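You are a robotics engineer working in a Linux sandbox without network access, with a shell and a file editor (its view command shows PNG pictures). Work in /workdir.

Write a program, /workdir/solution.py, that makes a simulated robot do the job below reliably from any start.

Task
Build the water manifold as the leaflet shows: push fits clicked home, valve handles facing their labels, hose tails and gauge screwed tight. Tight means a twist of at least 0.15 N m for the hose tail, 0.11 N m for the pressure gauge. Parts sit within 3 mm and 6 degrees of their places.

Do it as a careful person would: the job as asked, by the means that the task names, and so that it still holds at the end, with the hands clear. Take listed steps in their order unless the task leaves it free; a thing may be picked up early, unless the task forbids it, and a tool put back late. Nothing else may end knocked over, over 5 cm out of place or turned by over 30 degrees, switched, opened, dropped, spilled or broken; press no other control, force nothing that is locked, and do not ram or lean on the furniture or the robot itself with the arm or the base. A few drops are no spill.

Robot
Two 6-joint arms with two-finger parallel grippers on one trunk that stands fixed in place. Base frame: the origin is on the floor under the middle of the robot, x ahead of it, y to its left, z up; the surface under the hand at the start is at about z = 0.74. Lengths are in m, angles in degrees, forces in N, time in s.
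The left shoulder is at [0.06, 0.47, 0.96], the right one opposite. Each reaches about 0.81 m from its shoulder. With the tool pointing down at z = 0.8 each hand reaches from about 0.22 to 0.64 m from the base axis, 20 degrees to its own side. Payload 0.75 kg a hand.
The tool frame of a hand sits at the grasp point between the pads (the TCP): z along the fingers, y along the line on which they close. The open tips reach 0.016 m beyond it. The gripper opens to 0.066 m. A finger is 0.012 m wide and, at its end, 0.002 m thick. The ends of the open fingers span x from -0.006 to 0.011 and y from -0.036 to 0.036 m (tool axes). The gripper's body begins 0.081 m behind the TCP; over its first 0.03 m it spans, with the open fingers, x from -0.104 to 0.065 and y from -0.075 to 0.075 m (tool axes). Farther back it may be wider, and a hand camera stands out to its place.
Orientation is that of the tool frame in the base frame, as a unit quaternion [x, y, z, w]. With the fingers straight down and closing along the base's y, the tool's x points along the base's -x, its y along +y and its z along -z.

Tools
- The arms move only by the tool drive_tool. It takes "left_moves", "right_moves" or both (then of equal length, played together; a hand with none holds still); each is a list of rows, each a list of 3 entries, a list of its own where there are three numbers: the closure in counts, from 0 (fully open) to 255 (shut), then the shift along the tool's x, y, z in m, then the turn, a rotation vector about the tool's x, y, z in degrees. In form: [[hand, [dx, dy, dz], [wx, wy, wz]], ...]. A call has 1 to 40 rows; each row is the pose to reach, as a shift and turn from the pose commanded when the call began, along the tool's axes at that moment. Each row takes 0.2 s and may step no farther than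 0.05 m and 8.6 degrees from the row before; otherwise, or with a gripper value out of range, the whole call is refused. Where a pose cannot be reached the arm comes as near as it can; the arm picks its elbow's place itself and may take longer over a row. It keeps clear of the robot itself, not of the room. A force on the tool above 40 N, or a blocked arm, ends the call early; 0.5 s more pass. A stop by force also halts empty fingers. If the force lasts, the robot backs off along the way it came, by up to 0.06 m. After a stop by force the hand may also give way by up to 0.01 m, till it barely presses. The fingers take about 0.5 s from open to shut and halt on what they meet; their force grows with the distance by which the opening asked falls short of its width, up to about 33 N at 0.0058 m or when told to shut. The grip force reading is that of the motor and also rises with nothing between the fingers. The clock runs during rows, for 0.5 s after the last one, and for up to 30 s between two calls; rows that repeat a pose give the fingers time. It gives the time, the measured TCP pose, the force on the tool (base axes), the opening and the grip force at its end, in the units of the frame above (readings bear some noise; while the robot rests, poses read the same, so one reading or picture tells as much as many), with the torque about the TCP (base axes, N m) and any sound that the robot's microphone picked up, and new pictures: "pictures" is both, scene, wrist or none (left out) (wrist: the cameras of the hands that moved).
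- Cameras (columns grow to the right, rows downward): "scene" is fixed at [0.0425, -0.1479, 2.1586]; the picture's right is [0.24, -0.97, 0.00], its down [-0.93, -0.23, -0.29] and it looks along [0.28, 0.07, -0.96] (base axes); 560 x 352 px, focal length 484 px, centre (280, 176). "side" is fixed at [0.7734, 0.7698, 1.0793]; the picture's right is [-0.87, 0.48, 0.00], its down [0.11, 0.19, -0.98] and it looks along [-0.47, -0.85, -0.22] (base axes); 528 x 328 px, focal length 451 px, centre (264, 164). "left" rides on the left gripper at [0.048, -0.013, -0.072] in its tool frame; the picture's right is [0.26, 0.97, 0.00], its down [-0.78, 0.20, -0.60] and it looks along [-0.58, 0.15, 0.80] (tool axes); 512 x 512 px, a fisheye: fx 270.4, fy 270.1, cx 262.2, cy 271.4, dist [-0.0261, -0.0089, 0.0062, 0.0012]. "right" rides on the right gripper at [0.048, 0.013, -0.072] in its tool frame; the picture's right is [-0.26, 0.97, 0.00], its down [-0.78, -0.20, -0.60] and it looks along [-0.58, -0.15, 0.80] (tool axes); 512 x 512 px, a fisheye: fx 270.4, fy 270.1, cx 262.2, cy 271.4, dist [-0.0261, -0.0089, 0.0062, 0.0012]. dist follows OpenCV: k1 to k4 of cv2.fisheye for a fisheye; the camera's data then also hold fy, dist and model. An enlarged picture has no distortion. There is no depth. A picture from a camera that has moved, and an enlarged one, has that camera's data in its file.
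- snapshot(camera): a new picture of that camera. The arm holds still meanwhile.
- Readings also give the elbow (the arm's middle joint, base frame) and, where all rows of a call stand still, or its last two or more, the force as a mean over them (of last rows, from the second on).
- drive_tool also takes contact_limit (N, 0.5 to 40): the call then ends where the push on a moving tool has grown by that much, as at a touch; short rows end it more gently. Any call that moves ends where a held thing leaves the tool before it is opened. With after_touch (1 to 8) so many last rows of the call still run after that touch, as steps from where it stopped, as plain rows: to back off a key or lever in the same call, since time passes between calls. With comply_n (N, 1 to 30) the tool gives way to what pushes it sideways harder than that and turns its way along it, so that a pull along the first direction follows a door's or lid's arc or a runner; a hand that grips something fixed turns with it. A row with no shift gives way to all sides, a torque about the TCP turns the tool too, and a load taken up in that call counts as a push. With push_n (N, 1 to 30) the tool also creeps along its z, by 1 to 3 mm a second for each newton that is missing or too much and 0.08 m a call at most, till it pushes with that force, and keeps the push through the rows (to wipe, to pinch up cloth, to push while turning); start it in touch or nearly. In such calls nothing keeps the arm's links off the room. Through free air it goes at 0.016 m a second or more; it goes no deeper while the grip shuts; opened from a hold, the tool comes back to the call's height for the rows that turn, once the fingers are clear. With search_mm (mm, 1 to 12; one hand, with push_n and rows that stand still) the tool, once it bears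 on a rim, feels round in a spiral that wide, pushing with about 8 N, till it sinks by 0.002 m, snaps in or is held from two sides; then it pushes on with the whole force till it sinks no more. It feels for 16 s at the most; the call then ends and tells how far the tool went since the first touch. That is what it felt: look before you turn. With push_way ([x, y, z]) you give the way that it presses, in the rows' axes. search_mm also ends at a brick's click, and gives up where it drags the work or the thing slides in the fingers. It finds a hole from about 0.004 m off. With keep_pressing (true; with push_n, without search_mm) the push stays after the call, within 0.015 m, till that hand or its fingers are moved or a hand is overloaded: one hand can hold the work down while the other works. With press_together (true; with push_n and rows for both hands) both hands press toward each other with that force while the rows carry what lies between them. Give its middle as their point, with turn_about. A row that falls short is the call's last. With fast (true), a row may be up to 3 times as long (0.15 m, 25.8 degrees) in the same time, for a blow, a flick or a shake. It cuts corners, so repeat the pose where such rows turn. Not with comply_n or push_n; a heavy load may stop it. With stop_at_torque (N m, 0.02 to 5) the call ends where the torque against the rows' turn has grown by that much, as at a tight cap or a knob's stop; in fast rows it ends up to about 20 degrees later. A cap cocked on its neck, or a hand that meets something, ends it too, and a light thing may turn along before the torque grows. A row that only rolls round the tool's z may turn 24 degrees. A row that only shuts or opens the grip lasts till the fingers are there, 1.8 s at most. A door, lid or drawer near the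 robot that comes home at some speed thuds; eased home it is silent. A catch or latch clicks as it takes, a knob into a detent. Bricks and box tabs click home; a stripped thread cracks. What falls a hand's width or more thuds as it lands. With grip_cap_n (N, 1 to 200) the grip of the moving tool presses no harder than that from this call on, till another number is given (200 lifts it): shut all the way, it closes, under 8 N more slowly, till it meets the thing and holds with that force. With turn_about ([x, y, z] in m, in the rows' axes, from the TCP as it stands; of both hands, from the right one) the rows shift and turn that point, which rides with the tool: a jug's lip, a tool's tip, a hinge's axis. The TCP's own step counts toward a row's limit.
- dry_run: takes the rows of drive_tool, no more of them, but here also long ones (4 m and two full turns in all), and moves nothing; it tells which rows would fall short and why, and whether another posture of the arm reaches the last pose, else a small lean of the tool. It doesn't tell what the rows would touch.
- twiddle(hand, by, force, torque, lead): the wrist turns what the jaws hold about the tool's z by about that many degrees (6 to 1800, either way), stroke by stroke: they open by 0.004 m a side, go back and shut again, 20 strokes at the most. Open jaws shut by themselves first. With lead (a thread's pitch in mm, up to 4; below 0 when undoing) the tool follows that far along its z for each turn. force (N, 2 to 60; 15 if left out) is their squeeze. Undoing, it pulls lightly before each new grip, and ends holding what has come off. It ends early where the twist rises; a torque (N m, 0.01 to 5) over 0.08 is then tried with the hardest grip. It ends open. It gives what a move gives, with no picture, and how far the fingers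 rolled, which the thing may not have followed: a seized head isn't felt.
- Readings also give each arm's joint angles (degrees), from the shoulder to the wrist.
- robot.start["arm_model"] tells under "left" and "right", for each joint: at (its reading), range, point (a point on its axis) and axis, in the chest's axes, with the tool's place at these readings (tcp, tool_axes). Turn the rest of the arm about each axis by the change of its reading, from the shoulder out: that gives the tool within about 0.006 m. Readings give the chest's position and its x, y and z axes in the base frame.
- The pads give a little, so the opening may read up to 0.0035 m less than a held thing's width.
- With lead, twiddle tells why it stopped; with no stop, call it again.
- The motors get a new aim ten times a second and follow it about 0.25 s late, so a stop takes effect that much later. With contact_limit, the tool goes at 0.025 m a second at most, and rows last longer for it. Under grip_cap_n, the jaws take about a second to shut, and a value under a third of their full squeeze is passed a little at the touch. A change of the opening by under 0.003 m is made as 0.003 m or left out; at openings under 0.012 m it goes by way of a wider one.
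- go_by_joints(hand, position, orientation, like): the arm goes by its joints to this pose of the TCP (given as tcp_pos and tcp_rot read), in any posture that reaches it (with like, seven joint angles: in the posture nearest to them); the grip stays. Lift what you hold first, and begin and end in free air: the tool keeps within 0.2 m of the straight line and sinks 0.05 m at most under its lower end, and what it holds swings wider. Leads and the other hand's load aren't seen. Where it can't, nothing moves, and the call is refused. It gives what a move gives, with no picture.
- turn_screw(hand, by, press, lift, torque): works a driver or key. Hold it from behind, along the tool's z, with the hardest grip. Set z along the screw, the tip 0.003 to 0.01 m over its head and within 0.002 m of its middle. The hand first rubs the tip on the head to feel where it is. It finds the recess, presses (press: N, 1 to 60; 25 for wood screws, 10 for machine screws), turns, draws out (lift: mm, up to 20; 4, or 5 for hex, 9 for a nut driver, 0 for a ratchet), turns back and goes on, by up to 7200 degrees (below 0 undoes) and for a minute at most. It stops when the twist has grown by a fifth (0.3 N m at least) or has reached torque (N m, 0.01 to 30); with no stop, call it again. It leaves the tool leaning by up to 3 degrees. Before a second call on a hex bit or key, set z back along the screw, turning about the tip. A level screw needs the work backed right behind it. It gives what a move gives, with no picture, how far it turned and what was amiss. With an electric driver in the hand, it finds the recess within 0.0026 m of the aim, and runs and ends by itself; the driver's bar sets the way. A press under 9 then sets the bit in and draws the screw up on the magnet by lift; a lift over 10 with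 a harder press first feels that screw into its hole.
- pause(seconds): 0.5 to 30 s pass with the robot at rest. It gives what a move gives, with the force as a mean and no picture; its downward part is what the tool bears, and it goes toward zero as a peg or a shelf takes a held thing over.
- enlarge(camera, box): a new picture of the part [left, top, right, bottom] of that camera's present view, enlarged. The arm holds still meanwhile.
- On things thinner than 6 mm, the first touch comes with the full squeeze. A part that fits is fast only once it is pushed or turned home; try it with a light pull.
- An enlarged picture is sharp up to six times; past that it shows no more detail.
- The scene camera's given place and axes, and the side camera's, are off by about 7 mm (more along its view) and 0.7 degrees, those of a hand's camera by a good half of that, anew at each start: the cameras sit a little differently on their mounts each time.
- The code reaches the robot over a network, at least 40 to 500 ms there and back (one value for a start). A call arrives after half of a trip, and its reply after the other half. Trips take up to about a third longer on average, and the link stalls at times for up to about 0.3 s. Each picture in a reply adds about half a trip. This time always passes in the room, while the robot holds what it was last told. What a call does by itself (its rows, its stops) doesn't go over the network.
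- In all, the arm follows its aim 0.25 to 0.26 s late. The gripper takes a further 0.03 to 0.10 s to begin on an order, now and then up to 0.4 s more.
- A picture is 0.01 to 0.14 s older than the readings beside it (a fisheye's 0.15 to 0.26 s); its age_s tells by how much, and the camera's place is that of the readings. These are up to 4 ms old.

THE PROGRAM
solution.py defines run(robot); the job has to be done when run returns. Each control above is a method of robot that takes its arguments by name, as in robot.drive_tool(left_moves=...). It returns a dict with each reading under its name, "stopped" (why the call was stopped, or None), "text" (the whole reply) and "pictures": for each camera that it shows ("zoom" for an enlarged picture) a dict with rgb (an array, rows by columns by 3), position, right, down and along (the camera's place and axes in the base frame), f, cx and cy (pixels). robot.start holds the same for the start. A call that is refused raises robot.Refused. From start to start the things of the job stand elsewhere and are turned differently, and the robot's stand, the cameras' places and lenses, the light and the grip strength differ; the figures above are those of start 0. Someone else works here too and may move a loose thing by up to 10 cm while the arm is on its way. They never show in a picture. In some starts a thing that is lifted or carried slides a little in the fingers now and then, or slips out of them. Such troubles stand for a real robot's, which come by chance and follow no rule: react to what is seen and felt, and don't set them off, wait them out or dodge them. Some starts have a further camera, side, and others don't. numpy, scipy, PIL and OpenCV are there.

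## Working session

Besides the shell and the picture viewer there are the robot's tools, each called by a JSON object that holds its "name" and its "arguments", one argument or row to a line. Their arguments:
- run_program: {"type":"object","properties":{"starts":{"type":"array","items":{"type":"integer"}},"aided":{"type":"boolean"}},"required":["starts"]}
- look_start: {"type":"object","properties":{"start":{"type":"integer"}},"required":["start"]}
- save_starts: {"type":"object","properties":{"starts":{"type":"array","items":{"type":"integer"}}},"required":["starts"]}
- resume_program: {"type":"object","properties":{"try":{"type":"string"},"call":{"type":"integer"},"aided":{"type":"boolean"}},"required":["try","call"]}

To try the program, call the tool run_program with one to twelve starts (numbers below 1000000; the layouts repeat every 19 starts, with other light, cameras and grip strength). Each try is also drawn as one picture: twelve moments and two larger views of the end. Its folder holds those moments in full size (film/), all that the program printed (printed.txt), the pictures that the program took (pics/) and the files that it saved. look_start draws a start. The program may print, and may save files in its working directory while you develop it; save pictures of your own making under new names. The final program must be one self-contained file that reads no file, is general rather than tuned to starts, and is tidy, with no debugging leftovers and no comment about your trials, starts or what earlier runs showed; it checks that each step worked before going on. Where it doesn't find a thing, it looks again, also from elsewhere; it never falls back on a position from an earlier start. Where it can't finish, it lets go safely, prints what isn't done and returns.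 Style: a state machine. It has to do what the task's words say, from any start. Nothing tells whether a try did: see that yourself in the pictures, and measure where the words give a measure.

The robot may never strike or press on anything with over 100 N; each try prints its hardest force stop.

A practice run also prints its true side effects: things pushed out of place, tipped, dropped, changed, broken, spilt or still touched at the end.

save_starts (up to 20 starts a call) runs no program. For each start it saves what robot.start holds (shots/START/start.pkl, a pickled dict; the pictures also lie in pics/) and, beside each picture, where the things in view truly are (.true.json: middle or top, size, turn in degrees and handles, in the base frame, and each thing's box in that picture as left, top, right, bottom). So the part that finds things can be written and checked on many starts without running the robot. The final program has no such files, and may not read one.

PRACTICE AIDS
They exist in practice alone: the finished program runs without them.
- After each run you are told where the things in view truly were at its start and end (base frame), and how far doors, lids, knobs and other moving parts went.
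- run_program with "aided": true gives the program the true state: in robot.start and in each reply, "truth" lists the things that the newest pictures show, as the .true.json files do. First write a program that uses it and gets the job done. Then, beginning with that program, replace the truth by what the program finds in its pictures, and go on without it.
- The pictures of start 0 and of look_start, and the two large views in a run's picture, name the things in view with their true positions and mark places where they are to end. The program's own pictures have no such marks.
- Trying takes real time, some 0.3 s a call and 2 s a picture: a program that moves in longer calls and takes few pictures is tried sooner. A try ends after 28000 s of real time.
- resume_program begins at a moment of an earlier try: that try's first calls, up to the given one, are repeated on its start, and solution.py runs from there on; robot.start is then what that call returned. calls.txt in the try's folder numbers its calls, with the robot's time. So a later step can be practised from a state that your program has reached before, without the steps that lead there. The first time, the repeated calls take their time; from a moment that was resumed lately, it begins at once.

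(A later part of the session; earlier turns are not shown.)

```bash
cd /workdir && cat src/30_models.py src/40_arm.py
```

```text
# ------------------------------------------------------------------- the board and the parts
BOARD_TOP, STRIP_TOP, PLATE_TOP, PIPE_AXIS, SOCKET_TOP = 12, 24, 26, 47.5, 80     # mm
SOCKET_X, SOCKET_Y = 12, (127.5, 42.5, -42.5, -127.5)
STRIPS = ((15, 250, 95, ((-70, 13.5), (0, 13.5), (70, 13.5))),      # x, y, half length, holes
          (15, -250, 95, ((-70, 8.5), (0, 8.5), (70, 8.5))),
          (-15, -320, 65, ((-40, 13.5), (40, 7))))
PIPE_FRAME = shift(SOCKET_X * MM, 0, PIPE_AXIS * MM) @ rx(-90)


def sleeve(z0, z1, r, material, frame, edge=0):
    corners = ((z0, 0), (z0, r - edge), (z0 + edge, r), (z1 - edge, r), (z1, r - edge), (z1, 0))
    return Revolved([c + (material,) for c in dict.fromkeys(corners)], frame)


def socket_solid(y):
    profile = [(-24, 16.65, 'pvc'), (-1.2, 16.65, 'pvc'), (0, 15.5, 'pvc'), (0, 13.8, 'pvc'), (-1.1, 12.7, 'pvc'),
               (-18, 12.7, 'bore'), (-18, 0, 'bore')]
    return Revolved(profile, shift(SOCKET_X * MM, y * MM, SOCKET_TOP * MM))


def board_solids():
    solids = [cuboid((-55, 55), (-190, 190), (BOARD_TOP, PLATE_TOP), 'wood'),
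              cuboid((-185, 145), (-400, 400), (0, BOARD_TOP), 'board'),
              Revolved([(-167.5, 15.2, 'pvc'), (166, 15.2, 'pvc')], PIPE_FRAME),
              sleeve(166, 186, 18.6, 'blue', PIPE_FRAME, 1.5), sleeve(-185.5, -167.5, 18.6, 'pvc', PIPE_FRAME, 1.5),
              sleeve(78, 92, 16.4, 'steel', PIPE_FRAME), sleeve(-92, -78, 16.4, 'steel', PIPE_FRAME)]
    for y, label in zip(SOCKET_Y, ('red', 'blue', 'yellow', 'white')):
        solids += [cuboid((-48, -28), (y - 35, y + 35), (PLATE_TOP, PLATE_TOP + 0.2), label),
                   sleeve(y - 28.2, y + 28.2, 16.7, 'pvc', PIPE_FRAME), socket_solid(y)]
    for x, y, half, holes in STRIPS:
        solids.append(cuboid((x - half, x + half), (y - 20, y + 20), (BOARD_TOP, STRIP_TOP), 'wood'))
        solids += [Revolved([(STRIP_TOP + 0.05, r, 'hole'), (STRIP_TOP + 0.05, 0, 'hole')],
                            shift((x + along) * MM, y * MM)) for along, r in holes]
    return solids


BOARD = board_solids()
TABLE = [cuboid((-225, 580), (-620, 615), (-30, 0), 'table')]
CLEATS = [((x * x0, x * x1), (y * y0, y * y1), (0, 22)) for x in (-1, 1) for y in (-1, 1)
          for x0, x1, y0, y1 in ((55, 66, 160, 201), (25, 55, 190, 201))]
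TRIM = [cuboid(*cleat, 'cleat') for cleat in CLEATS]
TRIM += [cuboid((-20, 44), (y - 7, y + 7), (PLATE_TOP, PLATE_TOP + 1), 'white') for y in (-85, 85)]
LEAFLET = (0, 2), (-212, 212), (0, 302)     # about the middle of its foot, before it leans back
LEAFLET_LEAN = 28
SUPPORTS = [box((-225, 580), (-620, 615), (-60, 0)), box((-185, 145), (-400, 400), (-60, BOARD_TOP)),
            box((-55, 55), (-190, 190), (0, PLATE_TOP))]
SUPPORTS += [box((x - half, x + half), (y - 20, y + 20), (0, STRIP_TOP)) for x, y, half, _ in STRIPS]
SUPPORTS += [box((x * 25, x * 67), (y * 160, y * 202), (0, 21)) for x in (-1, 1) for y in (-1, 1)]
FIXTURES = SUPPORTS + [drum(-186, 186, 18).moved(PIPE_FRAME), box((-600, 900), (640, 900), (-60, 900))]
FIXTURES += [drum(PIPE_AXIS, SOCKET_TOP, 16.6).moved(shift(SOCKET_X * MM, y * MM)) for y in SOCKET_Y]


class Kind:
    """A kind of part. Its frame has z along its axis, pointing up once it is fitted, and its origin
    at its lower end. Sizes are given in mm.

    hull: (z0, z1, r) of the drums that contain it. stations: (z, r, cost) of the places to grip it.
    lying: (tilt, roll) of the ways it rests on its side. seat: how deep it goes into or over the
    part below it. squeeze: the force to hold it with.
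    """

    def __init__(self, name, family, solids, hull, stations, lying, seat, squeeze=200, handle=(), backs=(0, 4, 8, 11)):
        self.name, self.family, self.solids, self.squeeze = name, family, solids, squeeze
        self.length, self.seat = hull[-1][1] * MM, seat * MM
        self.radius = max(r for _, _, r in hull) * MM
        self.stations, self.backs = np.array(stations) * [MM, MM, 1], np.array(backs) * MM
        self.blocks = [drum(*d) for d in hull] + [box(*b) for b in handle]
        self.is_round = not handle
        self.sure = 0.35
        self.middle = np.array([0, 0, self.length / 2])
        self.size = np.hypot(self.length / 2, self.radius) + 0.005 * bool(handle)
        ring = rad(np.arange(0, 360, 30))
        rims = [(r * np.cos(a), r * np.sin(a), z) for *ends, r in hull for z in ends for a in ring]
        self.corners = np.array(rims + [c for b in handle for c in itertools.product(*b)]) * MM
        self.upright = self.resting(shift())
        self.upside_down = self.resting(ry(180))
        self.lying = [self.resting(ry(tilt) @ rz(roll)) for tilt, roll in lying]

    def resting(self, T):
        """The part, turned by T, on the plane z = 0 with its middle over the origin."""
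        x, y, _ = apply(T, self.middle)
        return shift(-x, -y, -apply(T, self.corners)[:, 2].min()) @ T


def riser_kind(colour, n):
    profile = [(15, 0, 'bore'), (15, 10.1, 'bore'), (0, 10.1, 'bore'), (0, 11.45, 'pvc'), (0.9, 12.35, 'pvc'),
               (n - 33.2, 12.35, 'pvc'), (n - 20.9, 12.35, colour), (n - 0.9, 12.35, 'pvc'), (n, 11.45, 'pvc'),
               (n, 10.1, 'pvc'), (n - 15, 10.1, 'bore'), (n - 15, 0, 'bore')]
    stations = [(z, 12.5, abs(z - 0.5 * n - 8) / 60) for z in np.arange(n - 11, 10, -11)]
    return Kind(colour + ' riser', 'riser', [Revolved(profile)], [(0, n, 12.5)], stations, [(90, 0)], 18)


def valve_kind(colour):
    profile = [(18, 0, 'bore'), (18, 12.7, 'bore'), (1.1, 12.7, 'bore'), (0, 13.8, 'pvc'), (0, 15.5, 'pvc'),
               (1.2, 16.65, 'pvc'), (18.3, 16.65, 'pvc'), (22.1, 19.45, 'pvc'), (44.2, 19.45, 'pvc'), (50.9, 12.9, 'pvc'),
               (62.3, 12.9, 'pvc'), (63.1, 12.1, 'pvc'), (63.1, 9, 'pvc'), (48, 9, 'bore'), (48, 0, 'bore')]
    handle = (-35.6, -27.9), (-4.8, 4.8), (12.8, 55.2)
    solids = [Revolved(profile), cuboid(*handle, colour),
              Revolved([(17, 7.8, colour), (27.9, 7.8, colour)], shift(z=34 * MM) @ ry(-90))]
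    return Kind(colour + ' valve', 'valve', solids, [(0, 20, 16.7), (20, 46, 19.5), (46, 50, 17), (50, 63, 13)],
                [(33, 19.5, 0), (9, 16.7, 0.8)], [(90, 116), (90, -116)], 18,
                handle=[handle, ((-28, -18), (-7.5, 7.5), (26.5, 41.5))])


RISERS = [riser_kind('red', 55), riser_kind('blue', 72), riser_kind('yellow', 90)]
VALVES = [valve_kind(colour) for colour in ('red', 'blue', 'yellow')]
ADAPTOR = Kind('gauge adaptor', 'adaptor', [Revolved(
    [(0, 0, 'blue'), (0, 11.5, 'blue'), (1, 12.45, 'blue'), (18.5, 12.45, 'blue'), (18.5, 16.65, 'blue'),
     (43.5, 16.65, 'blue'), (44.3, 15.9, 'blue'), (44.3, 10.4, 'blue'), (44.3, 6.25, 'brass'), (32, 6.25, 'black'),
     (32, 0, 'black')])],
    [(0, 18.5, 12.5), (18.5, 44.3, 16.7)], [(33, 16.7, 0), (27, 16.7, 0.1), (9, 12.5, 1)], [(90, 0)], 18)
WASHER = Kind('strainer washer', 'washer', [Revolved(
    [(0, 0, 'steel'), (0, 5, 'steel'), (2.5, 6.85, 'steel'), (11.2, 6.85, 'steel'), (11.2, 12, 'black'),
     (17.8, 12, 'black'), (17.8, 6.85, 'black'), (11.3, 6.85, 'black'), (11.3, 0, 'white')])],
    [(0, 11, 6.9), (11, 17.8, 12)], [(14.5, 12, 0)], [(67, 0)], 11.2, squeeze=3, backs=(9, 11, 12.5))
TAIL = Kind('hose tail', 'tail', [Revolved(
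    [(15.2, 0, 'shade'), (15.2, 13.45, 'shade'), (0, 13.45, 'shade'), (0, 16.8, 'grey'), (1.2, 18.2, 'grey'),
     (17.8, 18.2, 'grey'), (19.1, 17.2, 'grey'), (19.1, 6.4, 'grey'), (26.3, 6.4, 'grey'), (26.3, 7.6, 'grey'),
     (33.2, 6.25, 'grey'), (33.2, 7.6, 'grey'), (40.2, 6.25, 'grey'), (40.2, 7.6, 'grey'), (46.9, 6.25, 'grey'),
     (46.9, 4.8, 'grey'), (35, 4.8, 'shade'), (35, 0, 'shade')])],
    [(0, 19, 18.2), (19, 44, 7.6), (44, 47, 6.3)], [(10, 18, 0), (33, 7.5, 0.8)], [(111, 0)], 15.2)
GAUGE = Kind('pressure gauge', 'gauge', [Revolved(
    [(0, 0, 'brass'), (0, 5, 'brass'), (1, 6, 'brass'), (9.6, 6, 'brass'), (9.6, 8.7, 'brass'), (16, 8.7, 'brass'),
     (16, 19.5, 'black'), (17.5, 21, 'black'), (34.5, 21, 'black'), (36.3, 19.2, 'black'), (36.3, 0, 'white')])],
    [(0, 9.6, 6), (9.6, 16, 9.5), (16, 36.3, 21)], [(27, 21, 0)], [(90, 0)], 8)
KINDS = RISERS + [ADAPTOR] + VALVES + [WASHER, TAIL, GAUGE]


# ---------------------------------------------------------------------------------- the hand
WIDEST = 0.066
FINGER = ((15, (-1.1, 9), 0, 1), (-35, (-18.6, 19), 4.7, 18.2),      # z, x range, inner face, thickness
          (-50, (-24, 29), 6.1, 24), (-81, (-24, 29), 6.1, 24))


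def finger_solids(opening, sections=FINGER, grow=1.0):
    y = opening / MM / 2
    return [Convex([(x + np.sign(x - 4) * grow, side * (y + face), z + grow) for z, xs, inner, thick in sections
                    for x in xs for face in (inner - grow, inner + thick + grow)], 'finger') for side in (-1, 1)]


def hand_spheres():
    """Groups of spheres (x, y, z, r, jaw) that cover the hand; those with a jaw ride with that finger."""
    def row(a, b, n):
        return list(np.linspace(a, b, n))
    groups = []
    for s in (-1, 1):
        groups.append([p for x0, x1 in ((-5, -5), (2.5, 3), (10, 11)) for p in
                       row((x0, s, 15, 1, s), (x1, 5 * s, -4, 4.5, s), 5)])
        groups.append([p for x0, x1 in ((-6, -16), (3, 2), (11, 21)) for p in
                       row((x0, 7.5 * s, -11, 7, s), (x1, 17 * s, -45, 13, s), 4)]
                      + [(x, 18 * s, -66, 16, s) for x in (-11, 13)])
        groups.append([(x, s * y, -94, 21, 0) for x in (-15, 12) for y in (12, 37, 62)])
    groups.append([(54, y, -76, 15, 0) for y in (-13, 13)] + [(36, 0, -84, 14, 0)])
    groups.append([(x, y, z, 21, 0) for x, z in ((-100, -111), (-75, -122)) for y in (-11, 11)]
                  + [(-45, 0, -128, 22, 0)])
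    groups.append([(-5, 0, -122, 32, 0), (0, 0, -160, 46, 0), (0, 0, -200, 46, 0)])
    return [np.array(group, float) * [MM, MM, MM, MM, 1] for group in groups]


HAND = hand_spheres()


def tidy(kind, T):
    """The same pose, with a round part turned about its axis so that its y is level."""
    if not kind.is_round:
        return T
    tilt = angle_between(T[:3, 2], [0, 0, 1])
    return shift(*T[:3, 3]) @ rz(heading(T[:3, 2])) @ ry(tilt) @ rz(-heading(T[:3, 2]) * (tilt < 20))


def upright_to(T, place):
    """The place, turned about its axis to be as near to T as it can."""
    turned = (inv(place) @ T)[:2, :2]
    return place @ rz(deg(np.arctan2(turned[1, 0] - turned[0, 1], turned[0, 0] + turned[1, 1])))


# ---------------------------------------------------------------------------------- the arms
SHOULDER = dict(left=(0.06, 0.47, 0.96), right=(0.06, -0.47, 0.96))
UPPER_ARM, FOREARM, HAND_LENGTH = (0.06, 0.0, 0.3), 0.3, 0.1997
LOWEST = np.array([-40, -60, 30, -170, -100, -170])      # joint angles that the program keeps within
HIGHEST = np.array([85, 68, 152, 170, 115, 170])
LEAST_PITCH = 9                                          # the wrist is singular at zero
MOST_ROWS = 20                                           # so that no call turns the tool by 180 degrees
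COMPLIANCE = np.array([0.13, 0.13, 0.11, 0.65, 0.35, 0.65])      # degrees per N m


def joint_frames(side, q):
    """The frames of the six joints and of the tool, in the base frame."""
    s = -1 if side == 'left' else 1
    q = np.moveaxis(np.asarray(q, float), -1, 0)
    links = (shift(*SHOULDER[side]) @ rz(s * q[0]), ry(q[1]), shift(*UPPER_ARM) @ ry(q[2] - 90),
             shift(FOREARM) @ rx(s * q[3]), ry(q[4]), rx(s * q[5]), shift(HAND_LENGTH) @ ry(90))
    return list(itertools.accumulate(links, np.matmul))


def forward(side, q):
    return joint_frames(side, q)[-1]


def inverse(side, T, flipped=False):
    """The joint angles for tool poses (NaN where out of reach); flipped bends the wrist the other way."""
    s = -1 if side == 'left' else 1
    wrist = T[..., :3, 3] - HAND_LENGTH * T[..., :3, 2] - SHOULDER[side]
    azimuth, out, far = heading(wrist), np.hypot(wrist[..., 0], wrist[..., 1]), norm(wrist, axis=-1)
    upper, offset = norm(UPPER_ARM), deg(np.arctan2(UPPER_ARM[0], UPPER_ARM[2]))
    with np.errstate(invalid='ignore'):
        rise = np.arccos((upper ** 2 + far ** 2 - FOREARM ** 2) / (2 * upper * far))
        bend = np.arccos((far ** 2 - upper ** 2 - FOREARM ** 2) / (2 * upper * FOREARM))
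    shoulder, elbow = deg(np.arctan2(out, wrist[..., 2]) - rise) - offset, deg(bend) + offset
    M = ry(90 - shoulder - elbow) @ rz(-azimuth) @ T @ ry(-90)
    way = np.where(flipped, -1, 1)
    return np.stack([s * azimuth, shoulder, elbow, s * deg(np.arctan2(way * M[..., 1, 0], -way * M[..., 2, 0])),
                     way * deg(np.arccos(np.clip(M[..., 0, 0], -1, 1))),
                     s * deg(np.arctan2(way * M[..., 0, 1], way * M[..., 0, 2]))], -1)


def jacobian(side, q, point=None):
    """How a point of the hand (the TCP if none) moves and turns with each joint, per radian."""
    s = -1 if side == 'left' else 1
    frames = np.array(joint_frames(side, q))
    axes = frames[np.arange(6), :3, [2, 1, 1, 0, 1, 0]] * np.array([s, 1, 1, s, 1, s])[:, None]
    point = frames[6, :3, 3] if point is None else point
    return np.hstack([np.cross(axes, point - frames[:6, :3, 3]), axes]).T


def gravity_torques(side, q):
    frames = joint_frames(side, q)
    shoulder, elbow, wrist = (frames[k][:3, 3] for k in (0, 2, 3))
    masses = ((0.8, (shoulder + elbow) / 2, 2), (0.75, (elbow + wrist) / 2, 3),
              (1.0, wrist + 0.08 * frames[6][:3, 2], 6))
    return sum(-9.81 * kg * jacobian(side, q, at)[2] * (np.arange(6) < joints) for kg, at, joints in masses)


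class Trouble(Exception):
    """A step did not go as planned; the state machine recovers from it."""


class Arm:
    """One arm: its calibration against the board, and moves that make up for sag and friction."""

    def __init__(self, robot, side, board):
        self.robot, self.side = robot, side
        self.board = board                  # the board's pose, as this arm finds it
        self.offsets = np.zeros(6)          # true joint angles less the readings
        self.cov = np.diag(np.r_[rad([1.5, 1.5, 1.5, 2.5, 2.5, 4]), 0.02, 0.02, 0.004, rad([0.1, 0.1, 0.8])] ** 2)
        self.mount = None                   # the tool's pose in the hand camera's frame
        self.aim = None                     # the commanded pose, where it is known
        self.way, self.bias = np.zeros(6), np.zeros(6)
        self.closure, self.squeeze, self.heard = 0, 200, ''
        self.take(robot.start)
        self.command = self.q

    def take(self, reply):
        """Notes the readings of a reply. The tool's pose reads finer than the joints, so both are used."""
        side = self.side
        q = np.delete(np.array(reply[side + '_joint angles'], float), 2)
        T = forward(side, q)
        turned = Rotation.from_quat(reply[side + '_tcp_rot']) * Rotation.from_matrix(T[:3, :3].T)
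        weight = 1 / np.array([1e-4] * 3 + [6e-4] * 3)
        A = jacobian(side, q) * weight[:, None]
        miss = np.r_[reply[side + '_tcp_pos'] - T[:3, 3], turned.as_rotvec()] * weight
        self.q = q + deg(np.linalg.solve(A.T @ A + np.eye(6) / rad(0.035) ** 2, A.T @ miss))
        self.opening = reply[side + '_opening']
        back = self.board[:3, :3].T
        self.force = back @ reply.get(side + '_mean force', reply[side + '_ft_force'])
        self.torque = back @ reply[side + '_ft_torque']
        self.reply = reply
        self.heard += ' '.join(re.findall('^heard:.*', reply['text'], re.MULTILINE))
        return reply

    def tool(self, q=None):
        """The tool's true pose on the board."""
        return inv(self.board) @ forward(self.side, (self.q if q is None else q) + self.offsets)

    def camera(self):
        return self.tool() @ inv(self.mount)

    def joints(self, T, flipped=None):
        """The joint readings at which the tool truly has the poses T."""
        return inverse(self.side, self.board @ T, self.q[4] < 0 if flipped is None else flipped) - self.offsets

    def sight(self):
        """How the board would seem to move with each error of the calibration."""
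        J = jacobian(self.side, self.q + self.offsets, np.zeros(3))
        return np.hstack([-adjoint(inv(self.board)) @ J, np.eye(6)])

    def slack(self):
        """What the calibration cannot explain, as a motion of the board."""
        return spread(0.5, 0.25, self.tool() @ shift(z=-0.1))

    def board_doubt(self):
        H = self.sight()
        return H @ self.cov @ H.T + self.slack()

    def calibrate(self, fit):
        """Learns from a fit of the board in this arm's camera."""
        H = self.sight()
        gain = self.cov @ H.T @ np.linalg.inv(self.board_doubt() + fit.cov)
        step = gain @ untwist(self.camera() @ fit.T)
        self.offsets = self.offsets + deg(step[:6])
        self.board = self.board @ twist(step[6:])
        self.cov = self.cov - gain @ H @ self.cov

    def lead(self, q, way, wrench=None):
        """How far the command must run ahead of joints that move that way, with that wrench on the work."""
        torque = gravity_torques(self.side, q)
        if wrench is not None:
            R = self.board[:3, :3]
            torque = torque - jacobian(self.side, q).T @ np.r_[R @ wrench[:3], R @ wrench[3:]]
        friction = np.array([0.1, 0.2, 0.33, 0.24, 0.22, 0.24]) + [0, 0.075, 0, 0, 0, 0] * np.abs(torque)
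        return self.bias + [0, -0.15, 0, 0, -0.07, 0] - COMPLIANCE * torque + way * friction

    def go(self, q, splits=3):
        """Goes by the joints, in free air; where the robot finds no such way, in shorter legs."""
        way = np.clip(self.way + (q - self.q) / 0.05, -1, 1)
        command = q + self.lead(q, way) - self.bias / 2
        aim = forward(self.side, command)
        try:
            self.take(self.robot.go_by_joints(
                hand=self.side, position=aim[:3, 3].tolist(), like=np.insert(command, 2, 0).tolist(),
                orientation=Rotation.from_matrix(aim[:3, :3]).as_quat().tolist()))
            self.command, self.aim, self.way, self.bias = command, aim, way, self.bias / 2
        except self.robot.Refused as refusal:
            log('REFUSED', splits, self.side, self.q.round(), q.round(), refusal)
            if splits:
                stops = self.q + np.outer((0.5, 0.35, 0.65), q - self.q)
                self.go(max(stops, key=lambda stop: min(abs(stop[4]), LEAST_PITCH)), splits - 1)
                self.go(q, splits - 1)
            elif q[4] * self.q[4] > 0:
                self.follow([q])
        if self.reply['stopped'] or np.abs(self.q - q).max() > 5:
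            self.aim = None
            raise Trouble(f'the {self.side} arm did not get where it was sent')

    def send(self, commands, **options):
        """Plays joint commands as rows of drive_tool, with more rows between those too far apart."""
        if self.aim is None:
            self.command, self.aim = self.q, forward(self.side, self.q)
        steps = []
        for before, command in zip([self.command] + list(commands), commands):
            poses = forward(self.side, np.linspace(before, command, 9))
            d = np.array([untwist(T) for T in inv(poses[:-1]) @ poses[1:]]) * 8
            n = 1 + int(max(norm(d[:, :3], axis=1).max() / 0.04, deg(norm(d[:, 3:], axis=1)).max() / 7.5))
            steps += list(np.linspace(before, command, n + 1)[1:])
        options.setdefault('pictures', 'none')
        while steps:
            call, steps = steps[:MOST_ROWS], steps[MOST_ROWS:]
            poses = forward(self.side, call)
            moves = [untwist(T) for T in inv(self.aim) @ poses]
            rows = [[self.closure, d[:3].tolist(), deg(d[3:]).tolist()] for d in moves]
            try:
                self.take(self.robot.drive_tool(**{self.side + '_moves': rows}, grip_cap_n=self.squeeze, **options))
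            except self.robot.Refused as refusal:
                raise Trouble(f'the {self.side} arm refused a move: {refusal}')
            self.command, self.aim = call[-1], poses[-1]
            if self.reply['stopped']:
                self.aim = None
                break
        return self.reply

    def follow(self, path, hold=0, wrench=None, joints=6, **options):
        """Follows joint angles, one row each; only so many joints from the shoulder get a new command."""
        if not np.isfinite(path).all():
            raise Trouble(f'the {self.side} arm cannot reach there')
        commands, before, start = [], self.q, self.q
        for q in path:
            self.way = np.clip(self.way + (q - before) / 0.04, -1, 1)
            commands.append(np.where(np.arange(6) < joints, q + self.lead(q, self.way, wrench), self.command))
            before = q
        reply = self.send(commands + commands[-1:] * hold, **options)
        if wrench is None and not reply['stopped']:
            asked = (np.abs(self.way) > 0.9) & (np.abs(path[-1] - start) > 0.04) & (np.arange(6) < joints)
            gain = np.array([0.6, 0.6, 0.6, 0.15, 0.5, 0.15])
            self.bias += asked * gain * np.clip(path[-1] - self.q, -0.4, 0.4)
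        return reply

    def line(self, goal, pace=0.02, **options):
        """Moves the tool straight to a pose, by the pace in each row."""
        start = self.tool()
        d = untwist(inv(start) @ goal)
        n = int(max(1, np.ceil(norm(d[:3]) / pace), np.ceil(deg(norm(d[3:])) / 5)))
        return self.follow(self.joints(np.array([start @ twist(d * k / n) for k in range(1, n + 1)])), **options)

    def settle(self, point, goal, within=0.6 * MM, tries=4):
        """Brings a point of the hand (tool frame) to the goal, with the large joints alone."""
        for _ in range(tries):
            here = apply(self.tool(), point)
            if norm((goal - here) * [1, 1, 0.6]) < within:
                break
            J = jacobian(self.side, self.q + self.offsets, apply(self.board, here))[:3, :3]
            step = deg(np.linalg.solve(J, self.board[:3, :3] @ (goal - here)))
            self.follow([self.q + np.r_[step, 0, 0, 0]], joints=3)
        return goal - apply(self.tool(), point)

    def grip(self, opening, squeeze=None, hold=0, **options):
        """Moves the fingers only."""
        self.closure = int(np.clip(255 * (1 - opening / WIDEST), 0, 255))
        self.squeeze = squeeze or self.squeeze
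        return self.send([self.command] * (1 + hold), **options)
```

```bash
cd /workdir && cat src/50_planning.py src/60_survey.py
```

```text
# ---------------------------------------------------------------------------------- planning
BACK_OFF, LIFT = 0.055, 0.045       # the straight ways to and from a grip
FAR = 0.03                          # a gap wider than this is as good as any
FINGER_GAPS = (0.008, 0.004)        # between an open finger and the part, at each side
AZIMUTHS = np.arange(0, 360, 15.0)
LEANS = (0, 15, 30, 40, 50, 58, 66, 75, 85, 95, 110, 125, 140, 160, 180)
PLATFORM = box((-400, 205), (-620, 620), (0, 855))      # the robot's own, in the base frame


class Part:
    """One part, where it is, and how far it has got: loose, held, laid (in its place) or fast."""

    def __init__(self, kind, T):
        self.kind, self.T, self.state, self.solids = kind, T, 'loose', kind.solids

    @property
    def middle(self):
        return apply(self.T, self.kind.middle)

    def blocks(self):
        return [block.moved(self.T) for block in self.kind.blocks]


def part_spheres(kind, in_hand):
    """A group of spheres, like those of the hand, for a part that it holds."""
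    spheres = [(0, 0, z, kind.radius + 2 * MM) for z in np.linspace(6 * MM, kind.length - 6 * MM, 5)]
    if not kind.is_round:
        spheres += [(-0.03, 0, z, 0.01) for z in (0.018, 0.033, 0.048)]
    spheres = np.array(spheres)
    return np.c_[apply(in_hand, spheres[:, :3]), spheres[:, 3], np.zeros(len(spheres))]


def clearance(tools, opening, blocks, groups=HAND):
    """The least gap between the blocks and the hand at each of these poses."""
    gaps = np.full(len(tools), FAR)
    if not len(tools):
        return gaps
    position, axes = tools[:, :3, 3], np.ascontiguousarray(np.swapaxes(tools[:, :3, :3], 1, 2))
    blocks = [b for b in blocks if b.distance(position[::1 + len(tools) // 400]).min() < 0.3]
    for group in groups:
        centre = group[:, :3].mean(0)
        size = (norm(group[:, :3] - centre, axis=1) + group[:, 3]).max()
        origin = position + axes[:, 1] * np.reshape(group[0, 4] * opening / 2, (-1, 1))
        middles = origin + centre @ axes
        for block in blocks:
            i = np.flatnonzero((block.distance(middles) - size < gaps) & (gaps > -2 * MM))
            if len(i):
                points = origin[i, None] + group[:, :3] @ axes[i]
                found = block.distance(points.reshape(-1, 3)).reshape(len(i), -1) - group[:, 3]
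                gaps[i] = np.minimum(gaps[i], found.min(1))
    return gaps


def forearm_clearance(arm, q, blocks):
    frames = joint_frames(arm.side, q + arm.offsets)
    elbow, wrist = (apply(inv(arm.board), frames[k][:, :3, 3]) for k in (2, 3))
    points = np.concatenate([wrist + t * (elbow - wrist) for t in (0.15, 0.35, 0.6)])
    tall = [b for b in blocks if b.frame[2, 3] + norm(b.half) > 0.09]
    return np.min([b.distance(points) for b in tall], 0).reshape(3, -1).min(0) - 0.04


def gap_cost(gap):
    return np.where(gap > 0, 3 * np.exp(-np.maximum(gap, 0) / 0.0025), np.inf)


def turning_cost(angle):
    return np.where(np.abs(wrap(angle)) < 1, 0, 2 + np.abs(wrap(angle)) / 90)


def joint_cost(q):
    """How near joint angles are to a limit, to full stretch or to the wrist's singularity."""
    pitch = np.abs(q[..., 4])
    cost = (np.maximum(48 - q[..., 2], 0) / 14) ** 2 + (np.maximum(25 - pitch, 0) / 14) ** 2
    cost += (np.maximum(np.abs(q[..., [3, 5]]) - 140, 0) ** 2).sum(-1) / 900 + 0.4 * (q[..., 4] < 0)
    return np.where(((q > LOWEST) & (q < HIGHEST)).all(-1) & (pitch > LEAST_PITCH), cost, np.inf)


def posture_costs(arm, tools, ways):
    """The cost of reaching each tool pose and the poses on the ways from it, and the joints for it."""
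    cost, joints = np.full(len(tools), np.inf), np.zeros((len(tools), 6))
    wrist = apply(arm.board, tools[:, :3, 3] - HAND_LENGTH * tools[:, :3, 2])
    i = np.flatnonzero((norm(wrist - SHOULDER[arm.side], axis=1) < 0.604) & (wrist[:, 0] > 0.13))
    plain = arm.joints(np.stack([tools[i]] + [way(tools[i]) for way in ways]), False)
    flipped = wrap((plain + arm.offsets) * [1, 1, 1, 1, -1, 1] + [0, 0, 0, 180, 0, 180]) - arm.offsets
    for q in (plain, flipped):
        each = joint_cost(q)
        smooth = (np.abs(q - q[0]).max((0, 2), initial=0) < 50) & (q[..., 4] * q[0, :, 4] > 0).all(0)
        total = np.where(smooth, 0.6 * each[0] + 0.4 * each.max(0), np.inf)
        better = total < cost[i]
        cost[i[better]], joints[i[better]] = total[better], q[0, better]
    return cost, joints


def backed_off(tools):
    return tools @ shift(z=-BACK_OFF)


def lifted(tools):
    return shift(z=LIFT) @ tools


def pad_point(back):
    """The middle of the pads, so far from the TCP toward the tips."""
    return shift(2.5 * MM + 0.1 * back, 0, back)


def open_width(width, gap):
    return np.minimum(width + 2 * gap, WIDEST)


class Grips:
    """The ways to hold a kind of part: tool poses in its frame, by style and by azimuth about its axis."""

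    def __init__(self, kind):
        styles = np.array([(*station, lean, roll, back) for station in kind.stations for lean in LEANS
                           for roll in (0, 180) for back in kind.backs])
        z, radius, cost, self.lean, self.roll, back = styles.T
        self.width = 2 * radius
        held = tool_turn(AZIMUTHS, self.lean[:, None], self.roll[:, None])
        self.poses = shift(z=z[:, None]) @ held @ inv(pad_point(back))[:, None]
        n = 1 if kind.is_round else len(AZIMUTHS)
        tools, width = self.poses[:, :n].reshape(-1, 4, 4), np.repeat(self.width, n)
        gap = np.min([clearance(tools @ shift(z=-k * 0.012), width + 0.008, kind.blocks) for k in range(3)], 0)
        room = gap_cost(3 * (gap - 3 * MM)).reshape(-1, n)
        self.cost = (cost + (back / 0.01) ** 2 / 2)[:, None] + 0.3 * room + 0 * AZIMUTHS
        self.usable = np.isfinite(self.cost).any(1, keepdims=True)
        self.blind = (1.5 * (self.roll > 0) * (self.lean > 10) + 0.4 * (self.lean < 25))[:, None]     # a poor view


class Planner:
    """Chooses grips, places to set parts down and paths, clear of everything known."""

    def __init__(self, arms):
        self.arms = arms
        self.parts = []
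        self.leaflet = []
        self.grips = {kind: Grips(kind) for kind in KINDS}

    def obstacles(self, *spared):
        """All but the supports, grown a little: a finger may brush a support, but nothing else."""
        blocks = FIXTURES[len(SUPPORTS):] + self.leaflet + [PLATFORM.moved(inv(self.arms[0].board))]
        blocks += [b for part in self.parts if part not in spared and part.state != 'held' for b in part.blocks()]
        return [Block(b.frame, b.half + 1.5 * MM, b.is_round) for b in blocks]

    def hold_costs(self, arm, tools, width, blocks, ways=(backed_off, lifted)):
        """For tool poses that hold a part so wide: their cost, their joints and how wide to open there."""
        cost, joints = posture_costs(arm, tools, ways)
        width, opening = np.full(len(tools), width), np.zeros(len(tools))
        i = np.flatnonzero(np.isfinite(cost))
        shut = clearance(tools[i], width[i], SUPPORTS + blocks)
        cost[i[shut <= 0]] = np.inf
        i, shut = i[shut > 0], shut[shut > 0]
        if len(i):
            shut = np.minimum(shut, forearm_clearance(arm, joints[i], blocks))
        best = np.full(len(i), np.inf)
        for extra, gap in zip((0, 0.8), FINGER_GAPS):
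            k = np.flatnonzero(best > extra + gap_cost(shut))
            wide, at = open_width(width[i[k]], gap), tools[i[k]]
            free = np.minimum(shut[k], clearance(at, wide, SUPPORTS + blocks))
            for back in (0.015, 0.035):
                free = np.minimum(free, clearance(at @ shift(z=-back), wide, blocks))
            total = extra + gap_cost(free)
            better = total < best[k]
            best[k[better]], opening[i[k[better]]] = total[better], wide[better]
        cost[i] += best
        return cost + 3 * tools[:, 2, 1] ** 2 + np.maximum(tools[:, 2, 2] + 0.45, 0), joints, opening

    def grip_costs(self, arm, kind, places, blocks, wanted, **options):
        """Tables by place, style and azimuth: the cost of the wanted grips, their joints and their opening."""
        grips, index = self.grips[kind], []
        for n, place in enumerate(places):
            up = place[2] @ grips.poses
            lowest = np.min([up @ point for point in ((0.054, 0, -0.076, 1), (-0.1, 0, -0.111, 1))], 0)
            style, azimuth = np.nonzero(wanted & (up[..., 2] < 0.4) & (np.abs(up[..., 1]) < 0.55) & (lowest > 0.018))
            index.append(np.c_[0 * style + n, style, azimuth])
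        n, style, azimuth = index = tuple(np.vstack(index).T)
        tools = np.array(places)[n] @ grips.poses[style, azimuth]
        shape = (len(places),) + grips.cost.shape
        tables = np.full(shape, np.inf, np.float32), np.zeros(shape + (6,), np.float32), np.zeros(shape, np.float32)
        for table, values in zip(tables, self.hold_costs(arm, tools, grips.width[style], blocks, **options)):
            table[index] = values
        return tables

    def pick_costs(self, arm, kind, places, blocks, wanted=True):
        """Costs by what stays the same while a part is carried: a round part's azimuth does not."""
        own = self.grips[kind].cost
        table = self.grip_costs(arm, kind, places, blocks, wanted & np.isfinite(own))[0] + own
        return table.min(-1, keepdims=True) if kind.is_round else table

    def fit_costs(self, arm, kind, goal, blocks):
        """The same for a part's place in the manifold, where a valve may still be turned."""
        grips = self.grips[kind]
        table = self.grip_costs(arm, kind, [goal], blocks, grips.usable)[0][0] + grips.blind
        if kind.is_round:
            return (table + grips.cost).min(-1, keepdims=True)
        return grips.cost + (table[:, None] + turning_cost(AZIMUTHS - AZIMUTHS[:, None])).min(-1)

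    def spots(self, part):
        """Free places on the board, spread along it, each with the room around it."""
        x, y = np.meshgrid(np.arange(-0.16, 0.125, 0.01), np.arange(-0.37, 0.375, 0.01))
        points = np.c_[x.ravel(), y.ravel(), np.full(x.size, (BOARD_TOP + 9) * MM)]
        room = np.min([b.distance(points) for b in SUPPORTS[2:] + self.obstacles(part)], 0)
        room = np.minimum(room, 0.035 + np.minimum(0.165 - np.abs(points[:, 0] + 0.02), 0.4 - np.abs(points[:, 1])))
        worth = np.minimum(room, 0.075) - 0.012 * (points[:, 0] > 0.06) - 0.02 * np.abs(points[:, 1])
        spots = []
        while len(spots) < 7 and worth.max() > 0:
            k = worth.argmax()
            spots.append((shift(*points[k, :2], BOARD_TOP * MM), room[k]))
            worth[norm(points - points[k], axis=1) < 0.085] = 0
        return spots

    def rests(self, part):
        """Ways to set a part down for a new grip, and a cost for each."""
        kind, rests = part.kind, []
        for spot, room in self.spots(part):
            if room > np.hypot(*kind.corners[:, :2].T).max() + 0.008:
                stand = {'riser': 0.6, 'washer': 0.3, 'gauge': 0.8}.get(kind.family, 0)
                rests += [(spot @ rz(yaw) @ kind.upright, stand) for yaw in AZIMUTHS[::24 if kind.is_round else 2]]
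            if room > np.hypot(kind.length / 2, kind.radius) + 0.012 and kind is not WASHER:
                lying = min(kind.lying, key=lambda T: norm(T[2, :3] - part.T[2, :3]))
                rests += [(spot @ rz(yaw) @ lying, 0.5) for yaw in AZIMUTHS[::3]]
        return [T for T, _ in rests], np.array([cost for _, cost in rests])

    def route(self, part, goal, spared=()):
        """The first leg of the cheapest way to bring a part to the goal, with up to two new grips.

        Gives the cost, the arm and where to take the part; with no goal, any free place will do."""
        kind, blocks, regrip = part.kind, self.obstacles(part, *spared), 3.0
        picks = [self.pick_costs(arm, kind, [part.T], blocks)[0] for arm in self.arms]
        best = np.inf, None, None
        if not any(np.isfinite(pick).any() for pick in picks):
            return best
        if goal is not None:
            fits = [self.fit_costs(arm, kind, goal, blocks) for arm in self.arms]
            best = min((((pick + fit).min(), arm, goal) for arm, pick, fit in zip(self.arms, picks, fits)),
                       key=lambda option: option[0])
        places, extra = self.rests(part)
        for regrips in (1, 2):
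            if best[0] < regrip * regrips + 2.5 or not places:
                break
            wanted = [np.isfinite(pick) for pick in picks]
            if goal is not None:
                wanted = [w | np.isfinite(fit) | (regrips > 1) for w, fit in zip(wanted, fits)]
            rests = [self.pick_costs(arm, kind, places, blocks, w) for arm, w in zip(self.arms, wanted)]
            if goal is None:
                onward = extra + np.where(norm(np.array(places)[:, :2, 3] - part.T[:2, 3], axis=1) < 0.07, 9, 0)
            else:
                onward = extra + regrip + np.min([(rest + fit).min((1, 2)) for rest, fit in zip(rests, fits)], 0)
            if regrips > 1:
                onward = extra + regrip + np.min([(rest + (rest + onward[:, None, None]).min(0)).min((1, 2))
                                                  for rest in rests], 0)
            for arm, pick, rest in zip(self.arms, picks, rests):
                total = (pick + rest).min((1, 2)) + onward
                if total.min() < best[0]:
                    best = total.min(), arm, places[total.argmin()]
        return best if np.isfinite(best[0]) else (np.inf, None, None)

    def grip(self, arm, part, place, fitting, near=None):
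        """The best grip that takes a part to that place: tool pose, joints, width and opening."""
        kind, blocks = part.kind, self.obstacles(part)
        grips = self.grips[kind]
        put = self.fit_costs(arm, kind, place, blocks) if fitting else self.pick_costs(arm, kind, [place], blocks)[0]
        cost, joints, opening = (table[0] for table in
                                 self.grip_costs(arm, kind, [part.T], blocks, np.isfinite(put + grips.cost)))
        total = cost + grips.cost + put + (0 if near is None else np.abs(joints - near).max(-1) / 40)
        key = np.unravel_index(total.argmin(), total.shape)
        if not np.isfinite(total[key]):
            return None
        return part.T @ grips.poses[key], joints[key].astype(float), grips.width[key[0]], float(opening[key])

    def placing(self, arm, part, in_hand, width, place, fitting):
        """How to hold a part at a place, given how it sits in the hand: tool pose, joints and opening."""
        turns = np.arange(0, 360, 5.0) if part.kind.is_round or fitting else np.zeros(1)
        tools = place @ rz(turns) @ inv(in_hand)
        cost, joints, opening = self.hold_costs(arm, tools, width, self.obstacles(part))
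        k = (cost + (0 if part.kind.is_round else turning_cost(turns))).argmin()
        return (tools[k], joints[k], opening[k]) if np.isfinite(cost[k]) else None

    def stroke(self, part, angle):
        """The best grip to turn a standing part about its axis by the angle, or as far as one stroke goes.

        Gives the arm, the tool's pose, its joints, the width, the opening and the stroke's angle."""
        grips, best = self.grips[part.kind], (np.inf, None)
        step, needed = int(np.sign(angle)), int(np.ceil(abs(angle) / AZIMUTHS[1]))
        for arm in self.arms:
            cost, joints, opening = (table[0] for table in self.grip_costs(
                arm, part.kind, [part.T], self.obstacles(part), grips.usable & (grips.lean[:, None] < 100),
                ways=(backed_off,)))
            smooth = np.abs(np.roll(joints, -step, 1) - joints).max(-1) < 40
            worst, narrowest = cost, opening
            for k in range(1, min(needed, 16) + 1):
                worst = np.where(np.roll(smooth, (1 - k) * step, 1), np.maximum(worst, np.roll(cost, -k * step, 1)), np.inf)
                narrowest = np.minimum(narrowest, np.roll(opening, -k * step, 1))
                total = worst + grips.cost + grips.blind + 1.5 * np.log2(np.ceil(needed / k))
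                key = np.unravel_index(total.argmin(), total.shape)
                if total[key] < best[0]:
                    best = total[key], (arm, part.T @ grips.poses[key], joints[key].astype(float), grips.width[key[0]],
                                        float(narrowest[key]), step * min(abs(angle), k * AZIMUTHS[1]))
        return best[1]

    def path(self, arm, goal, load=()):
        """Joint angles to go by, from where the arm is to the goal; load holds a held part's spheres."""
        blocks, groups = SUPPORTS + self.obstacles(), HAND + list(load)
        nodes = [arm.q, goal]
        for leg in ([(0, 1)], None):
            if leg is None:
                nodes += self.waypoints(arm, arm.q) + self.waypoints(arm, goal)
                leg = list(itertools.combinations(range(len(nodes)), 2))
            a, b = np.array(nodes)[np.array(leg).T]
            t = np.linspace(0, 1, 25)[:, None, None]
            q = a + t * (b - a)
            tools = arm.tool(q.reshape(-1, 6))
            gap = np.minimum(clearance(tools, arm.opening, blocks, groups),
                             forearm_clearance(arm, q.reshape(-1, 6), blocks)).reshape(len(t), -1)
            tcp = tools[:, :3, 3].reshape(len(t), -1, 3)
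            travelled = np.minimum(norm(tcp - tcp[0], axis=2), norm(tcp - tcp[-1], axis=2))
            needed = np.minimum(0.8 * np.minimum(gap[0], gap[-1]) - 2 * MM + 0.2 * travelled, 0.022)
            fine = (gap > needed).all(0) & (norm(tcp - tcp[0] - t * (tcp[-1] - tcp[0]), axis=2).max(0) < 0.17)
            fine &= tcp[..., 2].min(0) > np.minimum(tcp[0, :, 2], tcp[-1, :, 2]) - 0.035
            graph = np.zeros((len(nodes), len(nodes)))
            graph[tuple(np.array(leg).T)] = fine * (50 + np.abs(b - a).max(1) + 3000 * (FAR - gap.min(0)))
            before = dijkstra(graph, directed=False, indices=1, return_predecessors=True)[1]
            if before[0] >= 0:
                path, k = [], 0
                while k != 1:
                    k = before[k]
                    path.append(nodes[k])
                return path
        raise Trouble(f'no free path for the {arm.side} arm')

    @staticmethod
    def waypoints(arm, q):
        """Postures above that one, the higher ones also drawn in toward the shoulder."""
        tool, shoulder = arm.tool(q), apply(inv(arm.board), SHOULDER[arm.side])
        inward = unit((shoulder - tool[:3, 3])[:2])
        tools = np.array([shift(*(inward * back), up) @ tool for back, up in
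                          ((0, 0.05), (0.02, 0.12), (0.07, 0.2), (0.1, 0.06))])
        found = [p for p in arm.joints(tools, q[4] < 0) if ((p > LOWEST) & (p < HIGHEST)).all()]
        wrists = q[3:], (0, 60, 0), (q[3], np.copysign(12, q[4]), q[5])
        return found + [np.r_[q[0], -12, 100, wrist] for wrist in wrists]


# ------------------------------------------------------------------- the view from overhead
TABLE_HEIGHT = 0.74
WORK_AREA = (-0.24, 0.26), (-0.52, 0.52)
DETAIL = 0.8 * MM       # the size of a pixel on the table, in the stitched picture


def find_board(view):
    """The board's pose in the frame of a fixed camera, or None."""
    fits = []
    for y, x in itertools.product((0, 0.06, -0.06, 0.12, -0.12, 0.18, -0.18), (0.49, 0.43, 0.55)):
        guess = inv(view.stated) @ shift(x, y, TABLE_HEIGHT)
        doubt = spread([25, 25, 6], [0.7, 0.7, 6])
        fits.append(align([view], BOARD, guess, doubt, [(TABLE, guess)]))
        if fits[-1].share > 0.75:
            break
    best = max(fits, key=lambda fit: fit.share)
    return best.T if best.share > 0.5 else None


def level_board(view, seen):
    """The board's pose in the base frame, from its pose in a fixed camera's frame."""
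    T = view.stated @ seen
    return shift(T[0, 3], T[1, 3], TABLE_HEIGHT) @ rz(heading(T[:3, 0]))


def stitched_view(robot, camera, view, seen, area=WORK_AREA):
    """A sharp view of an area of the board, put together from enlarged pictures."""
    scale = np.clip(norm(seen[:3, 3]) / view.f / DETAIL, 1.5, 5)
    grid = np.array(list(itertools.product(*(np.linspace(*r, 30) for r in area), (0.02,))))
    uv = view.project(apply(seen, grid))
    uv = uv[view.shows(uv, 0)]
    if not len(uv):
        return None
    low, high = np.maximum(uv.min(0) - 4, 0).astype(int), np.minimum(uv.max(0) + 5, view.size).astype(int)
    size = tuple(((high - low) * scale).astype(int))
    focal, centre = view.focal * scale, (view.centre - low) * scale
    canvas = np.zeros(size[::-1] + (3,), np.uint8)

    def paste(tile, border):
        k = focal / tile.focal
        move = np.c_[np.diag(k), centre - 0.5 - (tile.centre - 0.5) * k]
        cv2.warpAffine(tile.rgb, move, size, canvas, cv2.INTER_LINEAR, border)

    paste(view, cv2.BORDER_REPLICATE)
    counts = np.ceil((high - low) * scale / view.size - 0.15).clip(1).astype(int)
    step = (high - low) / counts
    for cell in itertools.product(*map(range, counts)):
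        middle = low + step * (np.array(cell) + 0.5)
        if (np.abs(uv - middle) < step / 2).all(1).sum() > 2:
            half = view.size * ((step + 4) / view.size).max() / 2
            corner = np.clip(middle - half, 0, view.size - 2 * half)
            reply = robot.enlarge(camera=camera, box=np.r_[corner, corner + 2 * half].round().astype(int).tolist())
            paste(View(reply['pictures']['zoom']), cv2.BORDER_TRANSPARENT)
    right, down, along, position = view.stated[:3].T
    return View(dict(rgb=canvas, f=focal[0], fy=focal[1], cx=centre[0], cy=centre[1],
                     right=right, down=down, along=along, position=position))


# ------------------------------------------------------------------------- finding loose parts
def likelihood(looks, material):
    """The logarithm of how likely pixels are to show a material, lit or in shadow."""
    *rgb, hue, brightness = list(COLOURS.values())[material]
    best = np.float32(1)
    for light, rarity in ((1, 0), (0.7, 0.7), (0.45, 1.4), (0.28, 2)):
        widths = np.array([hue + 0.05 * (1 - light)] * 2 + [brightness], np.float32)
        d = (looks - features(np.multiply(rgb, light))) / widths
        best = np.maximum(best, -0.5 * np.einsum('...k,...k', d, d) - np.log(widths.prod()) - np.float32(rarity))
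    return best


class Evidence:
    """For each pixel of a view and each material: does it show that rather than the known bodies (-1 to 1)?"""

    def __init__(self, view, seen, bodies):
        self.view, self.seen = view, seen
        self.step = max(1, int(2.2 * MM * view.f / abs(inv(seen)[2, 3])))
        rows, columns = np.mgrid[:view.size[1]:self.step, :view.size[0]:self.step]
        uv = np.stack([columns, rows], -1) + 0.5
        self.rays = view.rays(uv)
        depth, behind, _ = cast(bodies, self.rays.reshape(-1, 3))
        behind = behind.reshape(rows.shape)
        looks = view.smooth(0.8)[1][rows, columns]
        plain = (behind == MAT['board']) & view.shows(uv)
        self.looks = looks + LOOKS[MAT['board']] - np.median(looks[plain], 0) if plain.any() else looks
        self.points = apply(inv(seen), self.rays * np.minimum(depth, 9).reshape(rows.shape + (1,)))
        likely = np.array([likelihood(self.looks, material) for material in MAT.values()])
        known = np.ones(rows.shape, np.float32)
        for material in np.unique(behind):
            near = cv2.dilate((behind == material).astype(np.uint8), np.ones((3, 3), np.uint8))
            known = np.maximum(known, near * likely[material])
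        self.open = view.shows(uv) & ~np.isin(behind, [MAT[m] for m in ('unknown', 'finger', 'paper')])
        self.gain = np.where(self.open, np.tanh((likely - known) / 2) - 0.15, -0.15).astype(np.float32)
```

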